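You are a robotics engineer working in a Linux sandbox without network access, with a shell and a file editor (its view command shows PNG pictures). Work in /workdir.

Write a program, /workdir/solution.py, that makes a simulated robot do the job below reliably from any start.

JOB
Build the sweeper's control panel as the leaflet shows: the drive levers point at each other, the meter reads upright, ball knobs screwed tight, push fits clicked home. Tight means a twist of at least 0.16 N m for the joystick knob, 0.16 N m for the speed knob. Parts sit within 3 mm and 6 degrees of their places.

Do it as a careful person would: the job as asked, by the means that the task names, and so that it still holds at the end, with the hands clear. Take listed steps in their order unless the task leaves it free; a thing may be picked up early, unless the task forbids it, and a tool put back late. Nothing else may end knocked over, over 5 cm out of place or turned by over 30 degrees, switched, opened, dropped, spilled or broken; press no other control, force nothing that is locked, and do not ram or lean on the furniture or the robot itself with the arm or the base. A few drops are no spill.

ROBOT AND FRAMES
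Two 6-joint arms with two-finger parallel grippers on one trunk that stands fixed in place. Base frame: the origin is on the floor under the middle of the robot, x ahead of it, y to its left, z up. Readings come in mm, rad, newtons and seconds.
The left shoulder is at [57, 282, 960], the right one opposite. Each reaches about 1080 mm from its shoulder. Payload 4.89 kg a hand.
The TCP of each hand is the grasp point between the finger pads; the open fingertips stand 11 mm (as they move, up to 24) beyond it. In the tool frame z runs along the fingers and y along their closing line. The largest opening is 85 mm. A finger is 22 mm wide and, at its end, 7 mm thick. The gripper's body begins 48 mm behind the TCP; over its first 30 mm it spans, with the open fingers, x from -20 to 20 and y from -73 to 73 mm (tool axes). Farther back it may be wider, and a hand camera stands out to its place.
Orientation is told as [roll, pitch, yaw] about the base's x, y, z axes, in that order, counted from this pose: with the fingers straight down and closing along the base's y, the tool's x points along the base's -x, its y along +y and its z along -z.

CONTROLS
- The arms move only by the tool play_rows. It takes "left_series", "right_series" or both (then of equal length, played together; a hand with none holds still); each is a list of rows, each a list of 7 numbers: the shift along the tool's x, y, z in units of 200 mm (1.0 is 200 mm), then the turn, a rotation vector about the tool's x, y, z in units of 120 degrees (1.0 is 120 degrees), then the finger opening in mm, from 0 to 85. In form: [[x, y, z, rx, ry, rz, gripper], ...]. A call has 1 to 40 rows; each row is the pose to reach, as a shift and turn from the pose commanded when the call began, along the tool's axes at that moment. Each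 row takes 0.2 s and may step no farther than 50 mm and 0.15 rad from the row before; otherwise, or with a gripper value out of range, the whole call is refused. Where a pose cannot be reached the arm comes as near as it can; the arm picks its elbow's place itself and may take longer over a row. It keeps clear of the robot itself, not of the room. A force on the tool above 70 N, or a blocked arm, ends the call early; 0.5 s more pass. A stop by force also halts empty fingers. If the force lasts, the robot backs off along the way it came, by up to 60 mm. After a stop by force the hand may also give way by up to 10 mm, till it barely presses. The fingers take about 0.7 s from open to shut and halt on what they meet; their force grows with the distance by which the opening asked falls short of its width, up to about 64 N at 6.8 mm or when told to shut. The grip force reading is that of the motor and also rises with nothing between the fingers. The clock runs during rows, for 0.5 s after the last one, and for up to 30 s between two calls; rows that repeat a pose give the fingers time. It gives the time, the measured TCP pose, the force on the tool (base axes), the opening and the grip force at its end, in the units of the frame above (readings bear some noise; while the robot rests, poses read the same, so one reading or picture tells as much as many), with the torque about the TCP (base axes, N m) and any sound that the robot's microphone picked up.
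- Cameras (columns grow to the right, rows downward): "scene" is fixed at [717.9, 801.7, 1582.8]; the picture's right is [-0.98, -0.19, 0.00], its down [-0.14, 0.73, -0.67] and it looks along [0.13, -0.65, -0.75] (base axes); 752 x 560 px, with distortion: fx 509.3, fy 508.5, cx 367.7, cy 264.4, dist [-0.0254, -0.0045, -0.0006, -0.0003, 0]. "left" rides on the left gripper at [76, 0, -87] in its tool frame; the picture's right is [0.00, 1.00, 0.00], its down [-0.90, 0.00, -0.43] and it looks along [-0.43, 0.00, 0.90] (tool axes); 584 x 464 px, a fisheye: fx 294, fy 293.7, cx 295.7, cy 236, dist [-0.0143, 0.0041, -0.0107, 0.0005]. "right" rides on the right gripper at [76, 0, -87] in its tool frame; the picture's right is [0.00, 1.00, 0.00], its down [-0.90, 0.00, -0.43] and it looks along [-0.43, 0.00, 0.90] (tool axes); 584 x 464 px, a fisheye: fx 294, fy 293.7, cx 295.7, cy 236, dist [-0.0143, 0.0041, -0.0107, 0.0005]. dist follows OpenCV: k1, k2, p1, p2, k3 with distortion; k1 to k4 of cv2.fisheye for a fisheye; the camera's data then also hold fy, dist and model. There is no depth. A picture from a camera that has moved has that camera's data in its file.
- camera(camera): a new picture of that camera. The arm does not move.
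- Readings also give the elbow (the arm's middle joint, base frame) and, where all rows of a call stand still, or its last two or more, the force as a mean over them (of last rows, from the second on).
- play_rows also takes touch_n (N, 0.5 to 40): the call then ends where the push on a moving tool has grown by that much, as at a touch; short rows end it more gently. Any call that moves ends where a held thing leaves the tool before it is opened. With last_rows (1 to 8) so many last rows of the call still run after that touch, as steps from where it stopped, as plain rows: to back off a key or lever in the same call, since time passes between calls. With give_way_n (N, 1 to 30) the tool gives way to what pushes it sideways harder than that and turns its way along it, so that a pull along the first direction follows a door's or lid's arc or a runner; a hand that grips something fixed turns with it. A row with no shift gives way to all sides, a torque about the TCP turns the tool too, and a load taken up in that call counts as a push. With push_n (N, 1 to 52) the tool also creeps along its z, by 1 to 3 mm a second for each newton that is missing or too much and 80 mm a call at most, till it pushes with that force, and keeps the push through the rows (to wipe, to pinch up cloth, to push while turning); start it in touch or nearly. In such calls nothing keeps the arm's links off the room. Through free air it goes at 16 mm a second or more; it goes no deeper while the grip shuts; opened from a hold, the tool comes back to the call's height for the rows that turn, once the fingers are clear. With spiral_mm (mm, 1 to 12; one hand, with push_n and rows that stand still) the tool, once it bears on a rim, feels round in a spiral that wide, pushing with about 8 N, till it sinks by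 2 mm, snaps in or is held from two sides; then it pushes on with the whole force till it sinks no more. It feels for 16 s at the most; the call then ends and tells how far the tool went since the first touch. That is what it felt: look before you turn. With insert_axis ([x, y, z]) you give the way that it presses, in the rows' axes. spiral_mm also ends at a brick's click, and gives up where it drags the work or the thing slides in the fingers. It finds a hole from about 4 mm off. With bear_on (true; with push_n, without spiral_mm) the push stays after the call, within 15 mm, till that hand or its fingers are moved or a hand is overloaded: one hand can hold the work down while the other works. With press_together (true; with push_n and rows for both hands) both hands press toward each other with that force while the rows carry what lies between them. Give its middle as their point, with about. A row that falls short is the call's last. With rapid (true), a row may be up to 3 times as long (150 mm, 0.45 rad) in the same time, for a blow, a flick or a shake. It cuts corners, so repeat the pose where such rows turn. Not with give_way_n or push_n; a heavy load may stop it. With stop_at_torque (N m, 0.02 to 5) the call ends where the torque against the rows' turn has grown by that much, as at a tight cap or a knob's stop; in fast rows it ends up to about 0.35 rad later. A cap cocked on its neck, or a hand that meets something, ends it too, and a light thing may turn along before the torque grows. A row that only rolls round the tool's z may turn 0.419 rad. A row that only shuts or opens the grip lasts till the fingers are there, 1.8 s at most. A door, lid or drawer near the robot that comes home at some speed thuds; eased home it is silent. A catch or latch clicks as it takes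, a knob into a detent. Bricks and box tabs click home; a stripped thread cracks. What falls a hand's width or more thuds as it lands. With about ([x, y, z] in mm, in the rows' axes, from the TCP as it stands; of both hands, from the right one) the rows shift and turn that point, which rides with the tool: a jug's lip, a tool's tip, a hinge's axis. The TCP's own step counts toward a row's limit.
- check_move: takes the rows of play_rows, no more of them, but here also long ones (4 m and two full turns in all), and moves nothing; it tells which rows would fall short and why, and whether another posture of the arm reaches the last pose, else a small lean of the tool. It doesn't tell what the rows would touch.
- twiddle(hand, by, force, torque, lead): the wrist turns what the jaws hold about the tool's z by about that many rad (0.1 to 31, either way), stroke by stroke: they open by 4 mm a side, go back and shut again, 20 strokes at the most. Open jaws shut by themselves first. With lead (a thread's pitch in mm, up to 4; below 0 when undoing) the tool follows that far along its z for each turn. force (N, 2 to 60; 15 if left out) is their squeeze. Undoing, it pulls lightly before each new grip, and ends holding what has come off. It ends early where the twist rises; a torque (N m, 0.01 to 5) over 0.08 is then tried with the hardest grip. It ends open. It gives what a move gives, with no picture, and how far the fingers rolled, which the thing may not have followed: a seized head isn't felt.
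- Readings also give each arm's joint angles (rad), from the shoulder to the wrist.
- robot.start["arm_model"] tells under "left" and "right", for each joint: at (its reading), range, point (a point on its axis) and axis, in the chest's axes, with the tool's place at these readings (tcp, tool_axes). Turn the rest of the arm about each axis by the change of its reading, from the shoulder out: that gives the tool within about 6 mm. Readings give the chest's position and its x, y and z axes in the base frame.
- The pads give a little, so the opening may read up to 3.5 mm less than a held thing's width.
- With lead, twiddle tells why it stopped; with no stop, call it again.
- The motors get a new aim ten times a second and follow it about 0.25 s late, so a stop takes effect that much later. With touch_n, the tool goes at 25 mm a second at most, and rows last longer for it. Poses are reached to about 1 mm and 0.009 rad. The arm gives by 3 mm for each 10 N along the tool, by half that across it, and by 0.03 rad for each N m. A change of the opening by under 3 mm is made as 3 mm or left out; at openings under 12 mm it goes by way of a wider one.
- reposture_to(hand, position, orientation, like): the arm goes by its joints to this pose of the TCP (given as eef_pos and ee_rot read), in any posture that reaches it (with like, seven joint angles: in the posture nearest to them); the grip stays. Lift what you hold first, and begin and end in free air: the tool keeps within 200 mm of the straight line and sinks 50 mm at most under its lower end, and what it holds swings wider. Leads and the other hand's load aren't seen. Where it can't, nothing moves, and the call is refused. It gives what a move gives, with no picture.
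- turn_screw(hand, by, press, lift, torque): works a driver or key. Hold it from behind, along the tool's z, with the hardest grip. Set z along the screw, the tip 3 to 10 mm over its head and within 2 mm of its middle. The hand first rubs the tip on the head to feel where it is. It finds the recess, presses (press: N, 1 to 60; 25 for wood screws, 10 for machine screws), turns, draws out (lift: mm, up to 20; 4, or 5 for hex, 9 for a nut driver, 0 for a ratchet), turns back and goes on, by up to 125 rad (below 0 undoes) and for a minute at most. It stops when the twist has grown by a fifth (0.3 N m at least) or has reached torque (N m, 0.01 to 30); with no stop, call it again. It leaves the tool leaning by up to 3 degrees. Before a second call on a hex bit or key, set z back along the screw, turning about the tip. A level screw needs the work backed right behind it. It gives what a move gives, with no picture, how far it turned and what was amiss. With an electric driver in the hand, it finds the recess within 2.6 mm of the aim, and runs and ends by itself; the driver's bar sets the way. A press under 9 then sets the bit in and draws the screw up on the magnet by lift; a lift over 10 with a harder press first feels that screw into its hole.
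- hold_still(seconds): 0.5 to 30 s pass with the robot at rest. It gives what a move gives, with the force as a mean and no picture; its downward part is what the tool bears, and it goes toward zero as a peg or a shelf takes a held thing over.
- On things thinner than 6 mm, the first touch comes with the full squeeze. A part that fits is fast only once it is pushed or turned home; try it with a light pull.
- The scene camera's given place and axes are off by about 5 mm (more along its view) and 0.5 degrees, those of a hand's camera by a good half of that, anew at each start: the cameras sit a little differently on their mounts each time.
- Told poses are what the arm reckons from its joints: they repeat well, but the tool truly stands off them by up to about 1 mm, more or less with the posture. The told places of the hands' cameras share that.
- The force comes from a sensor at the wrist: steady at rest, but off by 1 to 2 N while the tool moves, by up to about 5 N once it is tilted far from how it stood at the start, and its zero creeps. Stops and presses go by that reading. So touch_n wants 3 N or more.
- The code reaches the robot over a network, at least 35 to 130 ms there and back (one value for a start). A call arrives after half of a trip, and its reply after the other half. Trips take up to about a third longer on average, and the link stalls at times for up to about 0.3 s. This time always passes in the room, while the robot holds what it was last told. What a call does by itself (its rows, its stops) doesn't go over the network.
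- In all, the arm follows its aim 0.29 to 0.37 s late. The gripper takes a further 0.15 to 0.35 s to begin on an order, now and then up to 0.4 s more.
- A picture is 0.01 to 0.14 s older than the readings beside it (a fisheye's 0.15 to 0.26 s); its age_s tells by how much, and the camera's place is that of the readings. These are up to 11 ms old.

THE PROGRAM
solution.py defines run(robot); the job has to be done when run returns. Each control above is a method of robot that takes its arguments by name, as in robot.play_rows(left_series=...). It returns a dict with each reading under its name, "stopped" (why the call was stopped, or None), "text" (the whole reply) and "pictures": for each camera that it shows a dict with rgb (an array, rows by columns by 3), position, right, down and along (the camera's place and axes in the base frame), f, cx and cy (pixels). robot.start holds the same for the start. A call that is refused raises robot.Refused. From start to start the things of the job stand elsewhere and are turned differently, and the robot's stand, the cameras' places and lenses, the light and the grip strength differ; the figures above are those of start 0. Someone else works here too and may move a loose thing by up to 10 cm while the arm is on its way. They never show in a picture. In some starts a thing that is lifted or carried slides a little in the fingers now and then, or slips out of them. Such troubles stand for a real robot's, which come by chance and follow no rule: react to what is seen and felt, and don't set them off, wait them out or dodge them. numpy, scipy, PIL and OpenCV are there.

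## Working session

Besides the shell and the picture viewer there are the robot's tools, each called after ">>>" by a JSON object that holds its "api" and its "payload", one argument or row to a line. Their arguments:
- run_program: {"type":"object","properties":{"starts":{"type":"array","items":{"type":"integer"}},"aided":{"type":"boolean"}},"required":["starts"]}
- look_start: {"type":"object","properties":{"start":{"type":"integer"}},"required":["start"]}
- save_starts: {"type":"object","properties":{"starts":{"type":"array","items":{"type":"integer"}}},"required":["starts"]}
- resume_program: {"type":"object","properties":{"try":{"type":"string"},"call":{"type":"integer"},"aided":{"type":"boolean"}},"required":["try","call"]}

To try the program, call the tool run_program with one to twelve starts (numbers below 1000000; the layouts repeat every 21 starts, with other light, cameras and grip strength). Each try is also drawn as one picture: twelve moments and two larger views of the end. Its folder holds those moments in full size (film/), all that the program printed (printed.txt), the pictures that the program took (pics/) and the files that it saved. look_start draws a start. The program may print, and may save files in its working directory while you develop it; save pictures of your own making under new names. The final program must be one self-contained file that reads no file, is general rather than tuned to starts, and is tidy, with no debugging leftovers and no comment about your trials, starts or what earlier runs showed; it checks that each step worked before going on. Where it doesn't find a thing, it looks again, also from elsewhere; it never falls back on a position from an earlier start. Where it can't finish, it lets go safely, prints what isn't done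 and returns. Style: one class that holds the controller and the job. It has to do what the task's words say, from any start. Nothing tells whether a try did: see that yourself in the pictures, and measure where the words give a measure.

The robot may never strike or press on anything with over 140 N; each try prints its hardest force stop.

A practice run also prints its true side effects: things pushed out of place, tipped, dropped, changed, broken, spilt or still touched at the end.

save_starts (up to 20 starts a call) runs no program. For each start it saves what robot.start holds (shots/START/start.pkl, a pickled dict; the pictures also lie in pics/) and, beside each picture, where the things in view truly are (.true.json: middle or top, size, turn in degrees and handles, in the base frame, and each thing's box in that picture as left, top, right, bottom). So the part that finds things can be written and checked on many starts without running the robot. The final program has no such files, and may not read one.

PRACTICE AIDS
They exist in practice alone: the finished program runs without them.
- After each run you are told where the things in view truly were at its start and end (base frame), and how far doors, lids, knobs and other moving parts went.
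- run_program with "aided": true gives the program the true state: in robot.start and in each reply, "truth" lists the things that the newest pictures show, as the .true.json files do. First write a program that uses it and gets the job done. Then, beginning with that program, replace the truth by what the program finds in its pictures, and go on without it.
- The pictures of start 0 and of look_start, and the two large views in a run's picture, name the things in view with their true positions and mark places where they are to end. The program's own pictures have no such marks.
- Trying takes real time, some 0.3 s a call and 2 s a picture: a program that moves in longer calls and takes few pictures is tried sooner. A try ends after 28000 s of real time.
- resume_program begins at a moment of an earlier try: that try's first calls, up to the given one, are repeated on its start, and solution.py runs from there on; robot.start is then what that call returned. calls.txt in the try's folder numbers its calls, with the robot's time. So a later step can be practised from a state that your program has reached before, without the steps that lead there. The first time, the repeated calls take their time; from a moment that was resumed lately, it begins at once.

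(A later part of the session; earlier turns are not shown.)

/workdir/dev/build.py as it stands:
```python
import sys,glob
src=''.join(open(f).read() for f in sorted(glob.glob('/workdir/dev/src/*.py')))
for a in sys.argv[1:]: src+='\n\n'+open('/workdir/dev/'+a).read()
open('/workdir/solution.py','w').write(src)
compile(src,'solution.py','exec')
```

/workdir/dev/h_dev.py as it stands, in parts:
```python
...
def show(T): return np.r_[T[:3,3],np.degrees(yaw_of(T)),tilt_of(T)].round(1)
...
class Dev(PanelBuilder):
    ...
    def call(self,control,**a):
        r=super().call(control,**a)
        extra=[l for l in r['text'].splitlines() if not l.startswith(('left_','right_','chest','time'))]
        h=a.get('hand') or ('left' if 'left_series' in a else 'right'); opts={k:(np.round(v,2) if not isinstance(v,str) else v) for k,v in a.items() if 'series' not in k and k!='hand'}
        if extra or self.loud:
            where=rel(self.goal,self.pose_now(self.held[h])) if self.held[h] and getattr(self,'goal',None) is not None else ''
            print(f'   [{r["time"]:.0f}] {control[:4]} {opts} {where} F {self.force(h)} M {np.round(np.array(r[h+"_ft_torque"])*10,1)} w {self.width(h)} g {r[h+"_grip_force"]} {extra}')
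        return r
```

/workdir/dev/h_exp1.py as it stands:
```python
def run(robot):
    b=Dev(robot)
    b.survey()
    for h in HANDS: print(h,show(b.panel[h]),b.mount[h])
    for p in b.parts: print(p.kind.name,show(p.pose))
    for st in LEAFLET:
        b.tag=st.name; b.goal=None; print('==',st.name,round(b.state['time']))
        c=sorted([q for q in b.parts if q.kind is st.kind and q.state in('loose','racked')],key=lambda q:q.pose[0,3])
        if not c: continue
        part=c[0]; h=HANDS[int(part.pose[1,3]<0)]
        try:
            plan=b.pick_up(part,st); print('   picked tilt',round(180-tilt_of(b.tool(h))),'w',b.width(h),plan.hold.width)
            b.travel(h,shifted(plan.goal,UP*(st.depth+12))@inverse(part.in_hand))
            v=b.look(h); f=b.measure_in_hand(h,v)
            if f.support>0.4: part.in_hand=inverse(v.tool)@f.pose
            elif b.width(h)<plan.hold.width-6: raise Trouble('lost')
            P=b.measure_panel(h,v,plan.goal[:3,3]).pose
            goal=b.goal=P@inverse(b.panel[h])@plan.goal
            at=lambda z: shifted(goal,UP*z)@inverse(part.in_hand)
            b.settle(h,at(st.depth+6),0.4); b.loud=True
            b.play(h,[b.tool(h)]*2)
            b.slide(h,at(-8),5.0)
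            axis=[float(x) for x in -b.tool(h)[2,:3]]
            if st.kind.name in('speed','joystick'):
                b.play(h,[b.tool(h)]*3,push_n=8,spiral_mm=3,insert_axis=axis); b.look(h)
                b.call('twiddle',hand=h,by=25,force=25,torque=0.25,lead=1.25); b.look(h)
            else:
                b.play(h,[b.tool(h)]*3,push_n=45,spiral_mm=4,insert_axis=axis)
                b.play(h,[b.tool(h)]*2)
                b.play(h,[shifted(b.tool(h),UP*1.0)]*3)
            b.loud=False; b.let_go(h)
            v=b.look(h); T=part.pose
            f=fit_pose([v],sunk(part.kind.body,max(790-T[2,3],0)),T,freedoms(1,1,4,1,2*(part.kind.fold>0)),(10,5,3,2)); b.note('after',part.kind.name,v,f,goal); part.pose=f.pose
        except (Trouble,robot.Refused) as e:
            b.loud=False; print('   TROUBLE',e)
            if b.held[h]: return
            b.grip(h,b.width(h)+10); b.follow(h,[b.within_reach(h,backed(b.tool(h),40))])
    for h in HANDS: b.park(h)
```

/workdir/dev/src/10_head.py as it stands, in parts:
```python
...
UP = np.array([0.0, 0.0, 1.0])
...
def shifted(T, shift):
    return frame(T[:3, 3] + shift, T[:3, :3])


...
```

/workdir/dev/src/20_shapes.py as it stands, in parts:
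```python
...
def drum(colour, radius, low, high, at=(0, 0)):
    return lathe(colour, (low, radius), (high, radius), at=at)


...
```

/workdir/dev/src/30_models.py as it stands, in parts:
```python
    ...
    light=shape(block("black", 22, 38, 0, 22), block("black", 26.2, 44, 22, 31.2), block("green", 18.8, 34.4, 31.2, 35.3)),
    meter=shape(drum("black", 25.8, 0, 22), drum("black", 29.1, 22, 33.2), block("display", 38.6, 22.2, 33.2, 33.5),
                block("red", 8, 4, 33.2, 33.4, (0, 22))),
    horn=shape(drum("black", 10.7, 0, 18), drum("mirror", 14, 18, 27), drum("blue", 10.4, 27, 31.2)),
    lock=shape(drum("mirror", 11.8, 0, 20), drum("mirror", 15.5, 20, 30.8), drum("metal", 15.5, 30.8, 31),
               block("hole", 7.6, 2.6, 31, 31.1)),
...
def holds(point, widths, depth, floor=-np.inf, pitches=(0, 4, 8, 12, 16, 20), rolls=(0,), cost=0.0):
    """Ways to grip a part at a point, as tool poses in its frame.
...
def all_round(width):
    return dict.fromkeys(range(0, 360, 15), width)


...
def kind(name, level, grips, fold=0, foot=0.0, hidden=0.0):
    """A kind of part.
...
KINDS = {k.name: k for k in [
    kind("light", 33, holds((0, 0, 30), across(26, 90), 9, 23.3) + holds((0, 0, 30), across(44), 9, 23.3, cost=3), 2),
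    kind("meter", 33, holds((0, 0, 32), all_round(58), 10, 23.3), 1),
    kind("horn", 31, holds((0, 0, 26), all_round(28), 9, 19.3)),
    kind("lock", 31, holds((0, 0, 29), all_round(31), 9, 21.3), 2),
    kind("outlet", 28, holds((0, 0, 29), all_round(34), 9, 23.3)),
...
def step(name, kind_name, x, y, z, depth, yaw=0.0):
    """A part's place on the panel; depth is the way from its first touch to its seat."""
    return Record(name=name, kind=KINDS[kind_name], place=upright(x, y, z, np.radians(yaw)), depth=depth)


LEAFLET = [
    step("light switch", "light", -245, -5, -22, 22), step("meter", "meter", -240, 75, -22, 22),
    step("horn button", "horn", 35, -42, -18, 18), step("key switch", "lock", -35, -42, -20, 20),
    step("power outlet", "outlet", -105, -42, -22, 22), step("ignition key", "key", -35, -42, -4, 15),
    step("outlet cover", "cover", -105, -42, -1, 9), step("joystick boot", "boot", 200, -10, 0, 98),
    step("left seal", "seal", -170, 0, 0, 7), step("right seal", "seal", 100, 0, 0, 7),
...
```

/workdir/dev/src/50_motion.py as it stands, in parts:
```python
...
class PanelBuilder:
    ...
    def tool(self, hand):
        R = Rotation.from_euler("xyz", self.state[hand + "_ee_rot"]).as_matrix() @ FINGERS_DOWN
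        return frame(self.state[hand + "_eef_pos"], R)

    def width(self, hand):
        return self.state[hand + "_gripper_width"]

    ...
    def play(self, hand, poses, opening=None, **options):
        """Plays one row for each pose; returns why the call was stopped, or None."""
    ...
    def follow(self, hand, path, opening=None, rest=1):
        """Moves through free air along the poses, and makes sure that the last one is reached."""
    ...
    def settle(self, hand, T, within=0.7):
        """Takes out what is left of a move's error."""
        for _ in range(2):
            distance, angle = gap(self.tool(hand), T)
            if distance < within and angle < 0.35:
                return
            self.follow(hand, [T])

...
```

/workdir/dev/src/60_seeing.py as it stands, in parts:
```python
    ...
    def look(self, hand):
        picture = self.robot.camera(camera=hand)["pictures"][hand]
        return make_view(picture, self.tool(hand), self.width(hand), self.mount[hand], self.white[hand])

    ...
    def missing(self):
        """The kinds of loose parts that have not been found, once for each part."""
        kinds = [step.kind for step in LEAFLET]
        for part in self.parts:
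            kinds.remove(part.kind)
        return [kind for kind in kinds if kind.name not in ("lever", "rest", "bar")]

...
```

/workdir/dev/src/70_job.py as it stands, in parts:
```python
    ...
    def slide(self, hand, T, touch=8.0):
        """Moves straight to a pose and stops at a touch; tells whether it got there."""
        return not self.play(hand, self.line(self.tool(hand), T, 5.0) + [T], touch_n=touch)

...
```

```bash
cd /workdir; sed -e 's/"[a-z]* joints allow[^"]*",\? \?//; s/; the commanded pose is now the measured one//; s/np.float64//g; s/np.int64//g' runs/009_start0/printed.txt | grep -v '^   \[[0-9]*\] play {[^}]*}  F.*\[\]$' | cut -c1-330 | head -100
```

```text
left [835.6   5.1 790.  -86.1   0. ] [-0.8  0.7  1.3 -0.   0.6 -1.6]
right [835.8   6.8 790.  -86.8   0. ] [-0.9  0.9  2.   0.7 -0.2  0.8]
lever [871.8 528.8 752.3 -85.2   2. ]
lever [931.6 533.8 752.3 -85.2   2. ]
rest [997.3 468.5 756.  -85.2   0. ]
bar [1046.8 -189.3  756.   -86.5    0. ]
bar [1116.7 -185.   756.   -86.5    0. ]
seal [ 762.8  423.5  750.  -113.6    0. ]
seal [761.2 513.5 750.  -97.5   0. ]
speed [ 883.2 -434.7  750.   -90.     0. ]
meter [681.9 463.  750.  -88.    0. ]
joystick [ 876.3 -374.5  750.   -90.     0. ]
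boot [ 795.4 -562.2  750.   -90.     0. ]
broom [ 879.3 -520.5  750.   -90.     0. ]
horn [ 647.4 -351.4  750.   -90.     0. ]
outlet [ 816.1 -364.   750.   -90.     0. ]
lock [ 648.4 -412.7  750.   -90.     0. ]
light [ 652.6  334.7  750.  -116.1    0. ]
key [ 678.  -513.2  754.   -66.3    0.9]
cover [ 799.3 -431.4  750.   -90.     0. ]
brake [ 977.3 -425.   750.   -60.4    0. ]
== light switch 60
   measure v16 d=[-0.3  0.3  0.   0.   0.   0.2] seen 149 s 0.77 a 0.83
   picked tilt 0 w 27.2 26
   inhand v17 d=[ 0.9 -0.7  0.1  0.2  0.   1. ] seen 141 s 0.71 a 0.90
   panel d=[-0.2  1.2  0. ] yaw -0.1 seen 272 s 0.81
   [81] play {} [ 0.3  0.4 27.7  0.2  0.  -0. ] F [-0.4  0.4  0.3] M [-0.4 -0.5  0.2] w 27.2 g 55.0 []
   [82] play {} [-0.7 -0.  28.6 -0.2 -0.1 -0. ] F [ 0.1 -0.6  0.6] M [ 0.7 -0.1  0. ] w 27.2 g 54.9 []
   [83] play {} [-0.6 -0.  28.7 -0.2 -0.1 -0. ] F [ 0.  -0.5  0.6] M [ 0.6 -0.2  0. ] w 27.2 g 55.4 []
   [86] play {'touch_n': (5.0)} [ 0.1  0.2  1.3  0.2 -0.  -0. ] F [-0.3 -0.2  2.1] M [ 0.  -0.5  0.2] w 27.2 g 55.1 ["stopped in row 8 (left hand): the force on the tool changed by as much as was asked; the commanded pose now lies on the row's line, as far along as the tool got"]
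   [93] play {'push_n': (45), 'spiral_mm': (4), 'insert_axis': array([0., 0., 1.])} [ 0.   0.3 -0.1 -0.5 -0.2  0.6] F [-4.6  0.2  4.6] M [ 0.  -0.8  0.3] w 26.9 g 55.3 ['the left tool went since the first touch: [0.5, 0.3, -1.2]', 'heard: snap', 'stopped in row 3 (left hand): it sank and bears again, or is held from two sides']
   [94] play {} [ 0.   0.3 -0.1 -0.5 -0.2  0.6] F [-3.7 -0.3  3.6] M [ 0.2 -0.7  0.4] w 26.9 g 55.5 []
   [96] play {} [ 0.   0.3 -0.1 -0.5 -0.2  0.6] F [-4.6 -0.3  2.6] M [ 0.  -2.   0.4] w 26.9 g 55.5 []
   after v18 d=[ 0.1  0.3  1.2 -0.3 -0.1  0.1] seen 140 s 0.78 a 0.00
== meter 99
   measure v19 d=[-0.7  1.2  0.   0.   0.   0.2] seen 187 s 0.80 a 0.92
   picked tilt 0 w 58.9 58
   inhand v20 d=[ 0.8 -0.7 -0.4 -1.4 -0.1 -0.1] seen 216 s 0.82 a 0.72
   panel d=[0.3 0.8 0. ] yaw 0.1 seen 213 s 0.89
   [112] play {} [-0.4 -0.4 27.9  0.1  0.   0.2] F [-0.2 -0.2  0.3] M [ 0.1 -0.2  0.1] w 58.9 g 56.8 []
   [113] play {} [ 0.6 -0.6 27.9 -0.3 -0.1 -0.2] F [-0.3  0.5  0.5] M [-0.9 -0.5  0.5] w 58.9 g 56.5 []
   [114] play {} [ 0.3 -0.5 28.1 -0.3  0.  -0.2] F [-0.6  0.3  0.4] M [-0.6 -0.9  0.5] w 58.9 g 56.2 []
   [116] play {'touch_n': (5.0)} [ 0.2  0.5 -0.8  0.   0.  -0.2] F [ 0.4 -0.6  0.8] M [ 0.6 -0.1  0.4] w 58.9 g 56.9 ["stopped in row 9 (left hand): the force on the tool changed by as much as was asked; the commanded pose now lies on the row's line, as far along as the tool got"]
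   [124] play {'push_n': (45), 'spiral_mm': (4), 'insert_axis': array([ 0., -0.,  1.])} [-0.3  1.7 -1.8 -0.5  0.  -0.2] F [-2.9  2.1  3.6] M [-1.1 -0.2  0.5] w 58.9 g 56.3 ['the left tool went since the first touch: [1.4, 0.6, -0.8]', 'stopped in row 3 (left hand): it sank and bears again, or is held from two sides']
   [125] play {} [-0.3  1.7 -1.8 -0.5 -0.1 -0.2] F [-1.9  1.5  2.9] M [-1.6 -0.4  0. ] w 58.9 g 56.3 []
   [126] play {} [-0.3  1.6 -1.7 -0.4  0.  -0.2] F [-0.5  0.7  0.1] M [-1.2 -0.8  0.1] w 58.9 g 56.6 []
   [128] play {}  F [-0.5  0.5  0.3] M [-0.7 -0.8  0. ] w 67.5 g 0.0 ['heard: snap']
   after v21 d=[ 0.1  1.2 -2.1 -1.4  0.2 -0.3] seen 162 s 0.86 a 0.00
== horn button 130
   measure v22 d=[ 0.5 -0.2  0.   0.   0.   0. ] seen 43 s 0.67 a 1.00
   picked tilt 0 w 28.8 28
   inhand v23 d=[-0.4  1.1  0.1  0.5  0.1 -0. ] seen 70 s 0.73 a 0.89
   panel d=[-0.3 -0.3  0. ] yaw 0.0 seen 364 s 0.90
   [149] play {} [ 0.3 -0.5 24.1  0.1  0.2  0.2] F [-0.1 -0.8  0.5] M [ 1.2 -0.3  0. ] w 28.8 g 62.2 []
   [150] play {} [-0.9  0.8 23.9  0.1  0.2  0.2] F [-0.9 -0.8  0.3] M [ 1.4 -1.5  0.1] w 28.8 g 62.8 []
   [152] play {} [-0.9  0.8 24.   0.1  0.2  0.2] F [-1.1 -1.2  0.7] M [ 1.9 -1.8  0.1] w 28.8 g 62.6 []
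   [153] play {'touch_n': (5.0)} [ 0.8  0.1  1.6 -0.5 -0.3  0.2] F [0.  0.3 1.8] M [-0.3  0.3  0.4] w 28.8 g 62.2 ["stopped in row 7 (right hand): the force on the tool changed by as much as was asked; the commanded pose now lies on the row's line, as far along as the tool got"]
   [162] play {'push_n': (45), 'spiral_mm': (4), 'insert_axis': array([-0.,  0.,  1.])} [ 0.5 -0.1  0.  -0.5 -0.7  0.4] F [-4.5 -2.4  3.1] M [ 1.7 -1.   0.5] w 28.8 g 63.0 ['the right tool went since the first touch: [0.1, 0.4, -1.4]', 'heard: snap', 'stopped in row 3 (right hand): it sank and bears again, or is held from two si
   [162] play {} [ 0.4 -0.1  0.  -0.6 -0.6  0.3] F [-3.9 -2.1  2.8] M [ 1.8 -0.1  0.5] w 28.8 g 63.1 []
   [164] play {} [ 0.3 -0.1  0.  -0.6 -0.4  0.3] F [-3.4 -1.6  0.7] M [ 2.  -0.4  0.4] w 28.8 g 63.4 []
   after v24 d=[ 0.2 -0.1 -0.2 -0.6 -0.5  0.3] seen 44 s 0.69 a 0.00
== key switch 168
   measure v25 d=[1.2 0.8 0.  0.  0.  0.9] seen 75 s 0.75 a 0.94
   picked tilt 0 w 32.0 31
   inhand v26 d=[ 0.   0.3 -0.  -0.3  0.   0.1] seen 64 s 0.51 a 0.97
   panel d=[-0.3 -0.8  0. ] yaw 0.0 seen 347 s 0.90
   [184] play {} [-0.3 -0.1 25.8 -0.   0.  -0.2] F [ 0.  -0.4  0.2] M [1.  0.1 0.2] w 32.0 g 53.6 []
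   [185] play {} [-0.3  0.  26.  -0.   0.  -0.2] F [ 0.1 -0.7  0. ] M [1.4 0.2 0.2] w 32.0 g 53.5 []
   [187] play {'touch_n': (5.0)} [ 0.8  0.8 -0.6 -0.  -0.1 -0.2] F [ 0.6 -0.1  1.2] M [ 0.3 -0.6  0.3] w 32.0 g 53.4 ["stopped in row 8 (right hand): the force on the tool changed by as much as was asked; the commanded pose now lies on the row's line, as far along as the tool got"]
   [197] play {'push_n': (45), 'spiral_mm': (4), 'insert_axis': array([0., 0., 1.])} [ 0.7  1.1 -2.  -0.3 -0.1  0.5] F [-2.9 -1.6  3.3] M [ 1.6 -1.2 -0.1] w 32.0 g 53.5 ['the right tool went since the first touch: [0.6, -0.1, -1.2]', 'heard: snap', 'stopped in row 3 (right hand): it sank and bears again, or is held from two side
   [198] play {} [ 0.7  1.1 -2.  -0.3 -0.1  0.5] F [-3.6 -1.6  2.9] M [ 1.4 -1.3 -0.2] w 32.0 g 53.2 []
   [200] play {} [ 0.7  1.1 -2.  -0.3 -0.1  0.5] F [-3.4 -1.5  1. ] M [ 1.9 -1.8 -0.1] w 32.0 g 53.5 []
   after v27 d=[ 0.4  0.5 -1.5  0.1 -0.3  0.6] seen 76 s 0.47 a 0.00
== power outlet 203
   measure v28 d=[ 0.2 -0.3  0.   0.   0.   0. ] seen 114 s 0.69 a 0.94
   picked tilt 0 w 34.9 34
   [218] play {}  F [ 0.8 -0.6 -0.2] M [1.  0.9 0.4] w 25.3 g 0.0 ['heard: thud', 'stopped in row 7 (right hand): the held thing left the tool']
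   TROUBLE the right arm did not get through: stopped in row 7 (right hand): the held thing left the tool
```

View /workdir/runs/009_start0/film.png

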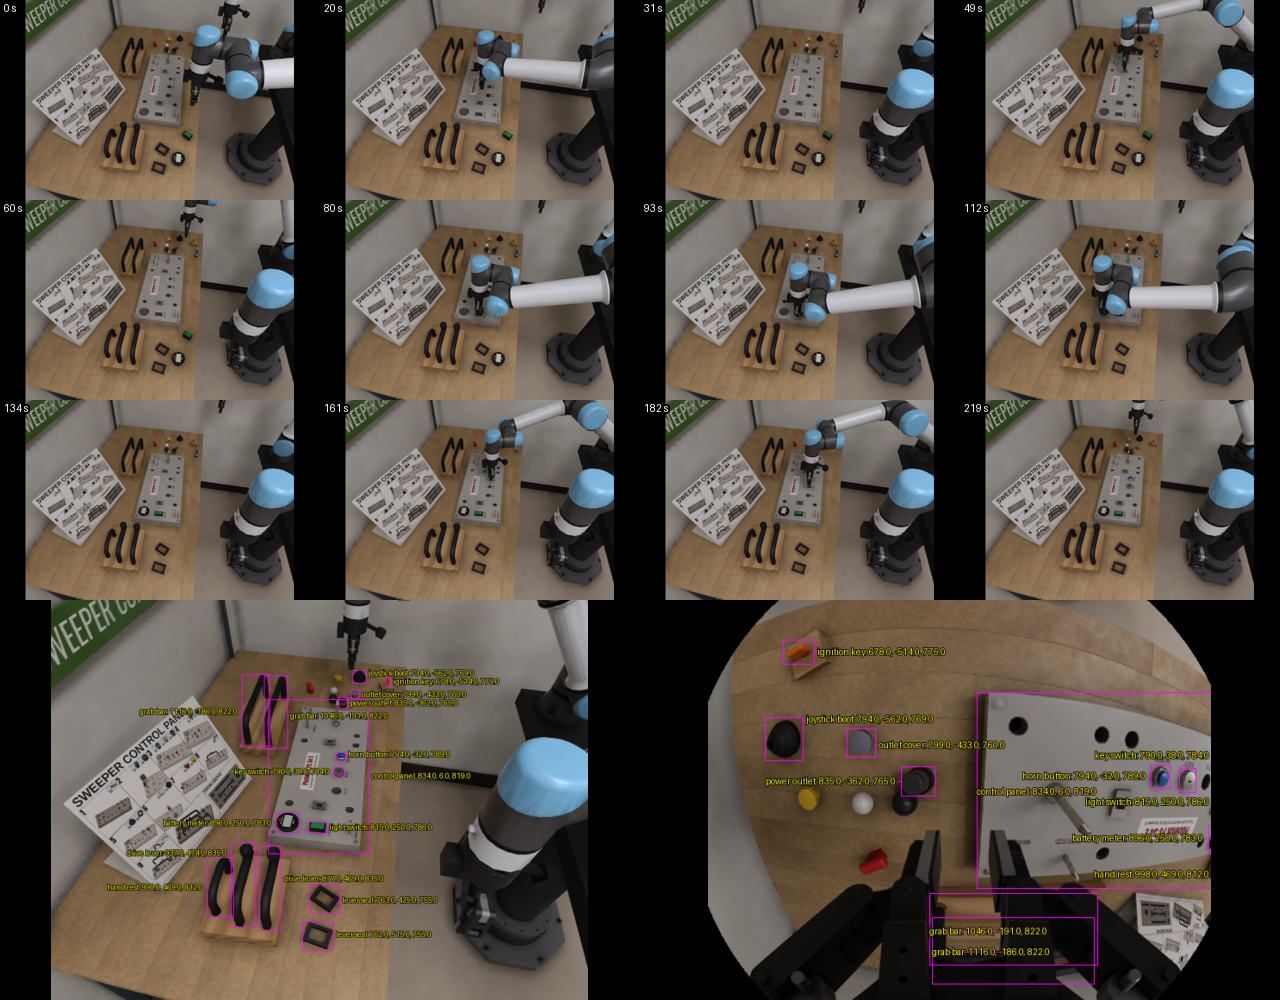

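```bash
cd /workdir; tail -5 runs/009_start0/calls.txt | cut -c1-600; ls runs/009_start0/film
```

```text
112 211.9 s play_rows
113 212.9 s play_rows
114 214.8 s play_rows
115 216.1 s play_rows
116 218.5 s play_rows
00_0s.png
01_20s.png
02_31s.png
03_49s.png
04_60s.png
05_80s.png
06_93s.png
07_112s.png
08_134s.png
09_161s.png
10_182s.png
11_219s.png
```

```bash
cd /workdir/dev
python - <<'E'
s=open('src/30_models.py').read()
s=s.replace('drum("black", 25.8, 0, 22), drum("black", 29.1, 22, 33.2)','drum("black", 25.8, 0, 24), drum("black", 29.1, 24, 33.2)')
s=s.replace('drum("mirror", 11.8, 0, 20), drum("mirror", 15.5, 20, 30.8)','drum("mirror", 11.8, 0, 22), drum("mirror", 15.5, 22, 30.8)')
s=s.replace('holds((0, 0, 32), all_round(58), 10, 23.3)','holds((0, 0, 32), all_round(58), 10, 25.5)').replace('holds((0, 0, 29), all_round(31), 9, 21.3)','holds((0, 0, 30), all_round(31), 9, 23.5)')
s=s.replace('"meter", -240, 75, -22, 22','"meter", -240, 75, -24, 24').replace('"lock", -35, -42, -20, 20','"lock", -35, -42, -22, 22').replace('"key", -35, -42, -4, 15','"key", -35, -42, -6, 15')
open('src/30_models.py','w').write(s)
s=open('h_dev.py').read()
s=s.replace("extra=[l for l in r['text'].splitlines() if not l.startswith(('left_','right_','chest','time'))]","extra=[l.split('; the commanded')[0].replace('the force on the tool changed by as much as was asked','touch').replace('it sank and bears again, or is held from two sides','sank').replace(' hand)',')').replace('tool went since the first touch','went') for l in r['text'].splitlines() if not l.startswith(('left_','right_','chest','time')) and 'joints allow' not in l]")
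s=s.replace("opts={k:(np.round(v,2) if not isinstance(v,str) else v) for k,v in a.items() if 'series' not in k and k!='hand'}","opts=' '.join(f'{k[:5]}={v:.3g}' for k,v in a.items() if np.isscalar(v) and k!='hand')")
open('h_dev.py','w').write(s)
s=open('h_exp1.py').read()
s=s.replace("            if b.held[h]: return\n","""            if b.held[h] and b.state[h+'_grip_force']>10 and b.width(h)>part.hold.width-5: return
            if b.held[h]: b.held[h]=None; b.parts.remove(part); b.look(h); print('   DROPPED at',show(b.tool(h)))
""")
s=s.replace("b.settle(h,at(st.depth+6),0.4); b.loud=True\n            b.play(h,[b.tool(h)]*2)","b.follow(h,[at(st.depth+6)]); b.loud=True")
s=s.replace("                b.play(h,[b.tool(h)]*2)\n                b.play(h,[shifted(b.tool(h),UP*1.0)]*3)\n","")
s=s.replace("    for p in b.parts: print(p.kind.name,show(p.pose))\n","    print('missing',[k.name for k in b.missing()])\n")
s=s.replace("b.parts.remove(part)","b.parts=[q for q in b.parts if q is not part]")
s+="    print('\\n'*40+'.'*10)\n"
open('h_exp1.py','w').write(s)
s=open('src/60_seeing.py').read()
s=s.replace('''        kinds = [step.kind for step in LEAFLET]
        for part in self.parts:
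            kinds.remove(part.kind)
        return [kind for kind in kinds if kind.name not in ("lever", "rest", "bar")]''','''        names = [step.kind.name for step in LEAFLET]
        for part in self.parts:
            names.remove(part.kind.name)
        return [KINDS[name] for name in names if name not in ("lever", "rest", "bar")]''')
open('src/60_seeing.py','w').write(s)
E
sed -i "s/print('\\\\n'\*40+'.'\*10)/print((' '*150+'\\\\n')*25+'.')/" h_exp1.py; tail -2 h_exp1.py; python build.py h_dev.py h_exp1.py
```

```text
    for h in HANDS: b.park(h)
    print((' '*150+'\n')*25+'.')
```

>>> {"api": "run_program", "payload": {
  "starts": [33,34,35,36]
}}

```text
start 33: the program ran to its end; ended at 904 s after 324 calls; force stops 0; side effects: none; picture: runs/010_start33/film.png
truly, at the start (base frame, mm): control panel middle [826.0, 5.0, 819.0], turned -94.0 degrees; drive lever middle [897.0, 478.0, 835.0], turned -86.0 degrees; lever seal middle [816.0, 529.0, 755.0], turned -70.0 degrees; drive lever middle [957.0, 482.0, 835.0], turned -86.0 degrees; lever seal middle [791.0, 385.0, 755.0], turned -95.0 degrees; joystick boot middle [817.0, -565.0, 769.0], turned -88.0 degrees; grab bar middle [1106.0, -205.0, 822.0], turned -84.0 degrees; grab bar middle [1036.0, -212.0, 822.0], turned -84.0 degrees; hand rest middle [1018.0, 476.0, 812.0], turned -86.0 degrees; battery meter middle [676.0, 459.0, 767.0], turned -58.0 degrees; light switch middle [719.0, 368.0, 768.0], turned -99.0 degrees; horn button middle [646.0, -328.0, 766.0], turned -95.0 degrees; key switch middle [710.0, -426.0, 766.0], turned -106.0 degrees; ignition key middle [717.0, -534.0, 775.0], turned -73.0 degrees; power outlet middle [757.0, -327.0, 765.0],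 turned -103.0 degrees; outlet cover middle [795.0, -439.0, 760.0], turned -76.0 degrees
truly, at the end (base frame, mm): control panel middle [825.0, 4.0, 819.0], turned -94.0 degrees; drive lever middle [821.0, -36.0, 842.0], turned 86.0 degrees; lever seal middle [817.0, -96.0, 795.0], turned -94.0 degrees; drive lever middle [833.0, 115.0, 842.0], turned -94.0 degrees; lever seal middle [839.0, 174.0, 795.0], turned -95.0 degrees; joystick boot middle [818.0, -565.0, 769.0], turned -93.0 degrees; grab bar middle [743.0, 46.0, 828.0], turned -94.0 degrees; grab bar middle [912.0, 33.0, 828.0], turned -94.0 degrees; hand rest middle [725.0, -189.0, 819.0], turned -94.0 degrees; battery meter middle [918.0, 238.0, 783.0], turned -94.0 degrees; light switch middle [839.0, 249.0, 786.0], turned -95.0 degrees; horn button middle [780.0, -27.0, 789.0], turned -69.0 degrees; key switch middle [786.0, 42.0, 784.0], turned -108.0 degrees; ignition key middle [803.0, 65.0, 799.0], turned -25.0 degrees; power outlet middle [791.0, 112.0, 784.0], turned -78.0 degrees; outlet cover middle [791.0, 112.0, 800.0], turned -35.0 degrees
                                                                                 
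                                                                                                                                                      
                                                                                                                                                      
                                                                                                                                                      
                                                                                                                                                      
                                                                                                                                                      
                                                                                                                                                      
                                                                                                                                                      
                                                                                                                                                      
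                                                                                                                                                      
                                                                                                                                                      
                                                                                                                                                      
                                                                                                                                                      
                                                                                                                                                      
                                                                                                                                                      
                                                                                                                                                      
                                                                                                                                                      
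.

start 34: the program ran to its end; ended at 858 s after 307 calls; force stops 1, the hardest at 70 N; side effects: none; picture: runs/010_start34/film.png
truly, at the start (base frame, mm): control panel middle [796.0, 18.0, 819.0], turned -92.0 degrees; drive lever middle [876.0, 463.0, 835.0], turned -95.0 degrees; lever seal middle [768.0, 467.0, 755.0], turned -77.0 degrees; drive lever middle [936.0, 457.0, 835.0], turned -95.0 degrees; lever seal middle [771.0, 352.0, 755.0], turned -106.0 degrees; joystick boot middle [800.0, -509.0, 769.0], turned -86.0 degrees; grab bar middle [1110.0, -240.0, 822.0], turned -92.0 degrees; grab bar middle [1040.0, -238.0, 822.0], turned -92.0 degrees; hand rest middle [994.0, 442.0, 812.0], turned -95.0 degrees; battery meter middle [672.0, 514.0, 767.0], turned -108.0 degrees; light switch middle [664.0, 372.0, 768.0], turned -91.0 degrees; horn button middle [719.0, -371.0, 766.0], turned -80.0 degrees; key switch middle [635.0, -348.0, 766.0], turned -84.0 degrees; ignition key middle [667.0, -448.0, 775.0], turned -103.0 degrees; power outlet middle [775.0, -317.0, 765.0], turned -123.0 degrees; outlet cover middle [846.0, -446.0, 760.0], turned -106.0 degrees
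truly, at the end (base frame, mm): control panel middle [795.0, 18.0, 819.0], turned -92.0 degrees; drive lever middle [794.0, -23.0, 842.0], turned 88.0 degrees; lever seal middle [800.0, 188.0, 795.0], turned -92.0 degrees; drive lever middle [799.0, 129.0, 842.0], turned -92.0 degrees; lever seal middle [792.0, -82.0, 795.0], turned -92.0 degrees; joystick boot middle [780.0, -182.0, 809.0], turned -59.0 degrees; grab bar middle [711.0, 55.0, 828.0], turned -92.0 degrees; grab bar middle [881.0, 50.0, 828.0], turned -92.0 degrees; hand rest middle [704.0, -179.0, 819.0], turned -92.0 degrees; battery meter middle [877.0, 256.0, 783.0], turned -91.0 degrees; light switch middle [703.0, 327.0, 768.0], turned -98.0 degrees; horn button middle [752.0, -16.0, 789.0], turned -51.0 degrees; key switch middle [754.0, 54.0, 784.0], turned -84.0 degrees; ignition key middle [754.0, 54.0, 805.0], turned -92.0 degrees; power outlet middle [757.0, 125.0, 783.0], turned -94.0 degrees; outlet cover middle [757.0, 125.0, 800.0], turned -62.0 degrees
                                                                                 
                                                                                                                                                      
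                                                                                                                                                      
                                                                                                                                                      
                                                                                                                                                      
                                                                                                                                                      
                                                                                                                                                      
                                                                                                                                                      
                                                                                                                                                      
                                                                                                                                                      
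                                                                                                                                                      
                                                                                                                                                      
                                                                                                                                                      
                                                                                                                                                      
                                                                                                                                                      
                                                                                                                                                      
                                                                                                                                                      
.

start 35: the program ran to its end; ended at 892 s after 332 calls; force stops 1, the hardest at 70 N; side effects: none; picture: runs/010_start35/film.png
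truly, at the start (base frame, mm): control panel middle [813.0, -4.0, 819.0], turned -90.0 degrees; drive lever middle [910.0, 429.0, 835.0], turned -97.0 degrees; lever seal middle [811.0, 528.0, 755.0], turned -71.0 degrees; drive lever middle [969.0, 421.0, 835.0], turned -97.0 degrees; lever seal middle [767.0, 427.0, 755.0], turned -112.0 degrees; joystick boot middle [820.0, -520.0, 769.0], turned -105.0 degrees; grab bar middle [1112.0, -213.0, 822.0], turned -98.0 degrees; grab bar middle [1043.0, -204.0, 822.0], turned -98.0 degrees; hand rest middle [1027.0, 404.0, 812.0], turned -97.0 degrees; battery meter middle [713.0, 529.0, 767.0], turned -91.0 degrees; light switch middle [647.0, 364.0, 768.0], turned -98.0 degrees; horn button middle [728.0, -380.0, 766.0], turned -108.0 degrees; key switch middle [642.0, -427.0, 766.0], turned -101.0 degrees; ignition key middle [704.0, -479.0, 775.0], turned -87.0 degrees; power outlet middle [640.0, -360.0, 765.0], turned -85.0 degrees; outlet cover middle [763.0, -438.0, 760.0], turned -89.0 degrees
truly, at the end (base frame, mm): control panel middle [813.0, -4.0, 819.0], turned -90.0 degrees; drive lever middle [812.0, -45.0, 842.0], turned 90.0 degrees; lever seal middle [813.0, -104.0, 795.0], turned -89.0 degrees; drive lever middle [813.0, 106.0, 842.0], turned -90.0 degrees; lever seal middle [812.0, 166.0, 795.0], turned -90.0 degrees; joystick boot middle [804.0, -205.0, 809.0], turned -75.0 degrees; grab bar middle [727.0, 30.0, 828.0], turned -90.0 degrees; grab bar middle [897.0, 31.0, 828.0], turned -90.0 degrees; hand rest middle [729.0, -205.0, 820.0], turned -89.0 degrees; battery meter middle [887.0, 236.0, 783.0], turned -89.0 degrees; light switch middle [807.0, 241.0, 786.0], turned -90.0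 degrees; horn button middle [771.0, -40.0, 789.0], turned -78.0 degrees; key switch middle [770.0, 30.0, 784.0], turned -101.0 degrees; ignition key middle [782.0, 59.0, 798.0], turned -11.0 degrees; power outlet middle [770.0, 100.0, 784.0], turned -54.0 degrees; outlet cover middle [770.0, 100.0, 800.0], turned -44.0 degrees
                                                                                 
                                                                                                                                                      
                                                                                                                                                      
                                                                                                                                                      
                                                                                                                                                      
                                                                                                                                                      
                                                                                                                                                      
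                                                                                                                                                      
                                                                                                                                                      
                                                                                                                                                      
                                                                                                                                                      
                                                                                                                                                      
                                                                                                                                                      
                                                                                                                                                      
                                                                                                                                                      
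                                                                                                                                                      
                                                                                                                                                      
.

start 36: the program ran to its end; ended at 873 s after 318 calls; force stops 1, the hardest at 70 N; side effects: none; picture: runs/010_start36/film.png
truly, at the start (base frame, mm): control panel middle [852.0, 15.0, 819.0], turned -90.0 degrees; drive lever middle [900.0, 497.0, 835.0], turned -110.0 degrees; lever seal middle [669.0, 360.0, 755.0], turned -108.0 degrees; drive lever middle [956.0, 476.0, 835.0], turned -110.0 degrees; lever seal middle [781.0, 368.0, 755.0], turned -69.0 degrees; joystick boot middle [785.0, -511.0, 769.0], turned -64.0 degrees; grab bar middle [1122.0, -187.0, 822.0], turned -81.0 degrees; grab bar middle [1053.0, -198.0, 822.0], turned -81.0 degrees; hand rest middle [1009.0, 446.0, 812.0], turned -110.0 degrees; battery meter middle [693.0, 524.0, 767.0], turned -87.0 degrees; light switch middle [657.0, 424.0, 768.0], turned -86.0 degrees; horn button middle [645.0, -253.0, 766.0], turned -118.0 degrees; key switch middle [749.0, -303.0, 766.0], turned -91.0 degrees; ignition key middle [647.0, -534.0, 775.0], turned -103.0 degrees; power outlet middle [744.0, -374.0, 765.0], turned -87.0 degrees; outlet cover middle [656.0, -328.0, 760.0], turned -74.0 degrees
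truly, at the end (base frame, mm): control panel middle [852.0, 14.0, 819.0], turned -90.0 degrees; drive lever middle [852.0, -26.0, 842.0], turned 90.0 degrees; lever seal middle [853.0, 185.0, 795.0], turned -90.0 degrees; drive lever middle [853.0, 125.0, 842.0], turned -90.0 degrees; lever seal middle [852.0, -86.0, 795.0], turned -90.0 degrees; joystick boot middle [841.0, -185.0, 809.0], turned -34.0 degrees; grab bar middle [767.0, 50.0, 830.0], turned -90.0 degrees; grab bar middle [937.0, 49.0, 828.0], turned -91.0 degrees; hand rest middle [766.0, -185.0, 819.0], turned -90.0 degrees; battery meter middle [928.0, 254.0, 783.0], turned -90.0 degrees; light switch middle [848.0, 260.0, 786.0], turned -90.0 degrees; horn button middle [810.0, -20.0, 789.0], turned -103.0 degrees; key switch middle [810.0, 50.0, 784.0], turned -92.0 degrees; ignition key middle [810.0, 49.0, 805.0], turned -91.0 degrees; power outlet middle [811.0, 120.0, 784.0], turned -56.0 degrees; outlet cover middle [811.0, 120.0, 800.0], turned -43.0 degrees
                                                                                 
                                                                                                                                                      
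                                                                                                                                                      
                                                                                                                                                      
                                                                                                                                                      
                                                                                                                                                      
                                                                                                                                                      
                                                                                                                                                      
                                                                                                                                                      
                                                                                                                                                      
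                                                                                                                                                      
                                                                                                                                                      
                                                                                                                                                      
                                                                                                                                                      
                                                                                                                                                      
                                                                                                                                                      
                                                                                                                                                      
.
```

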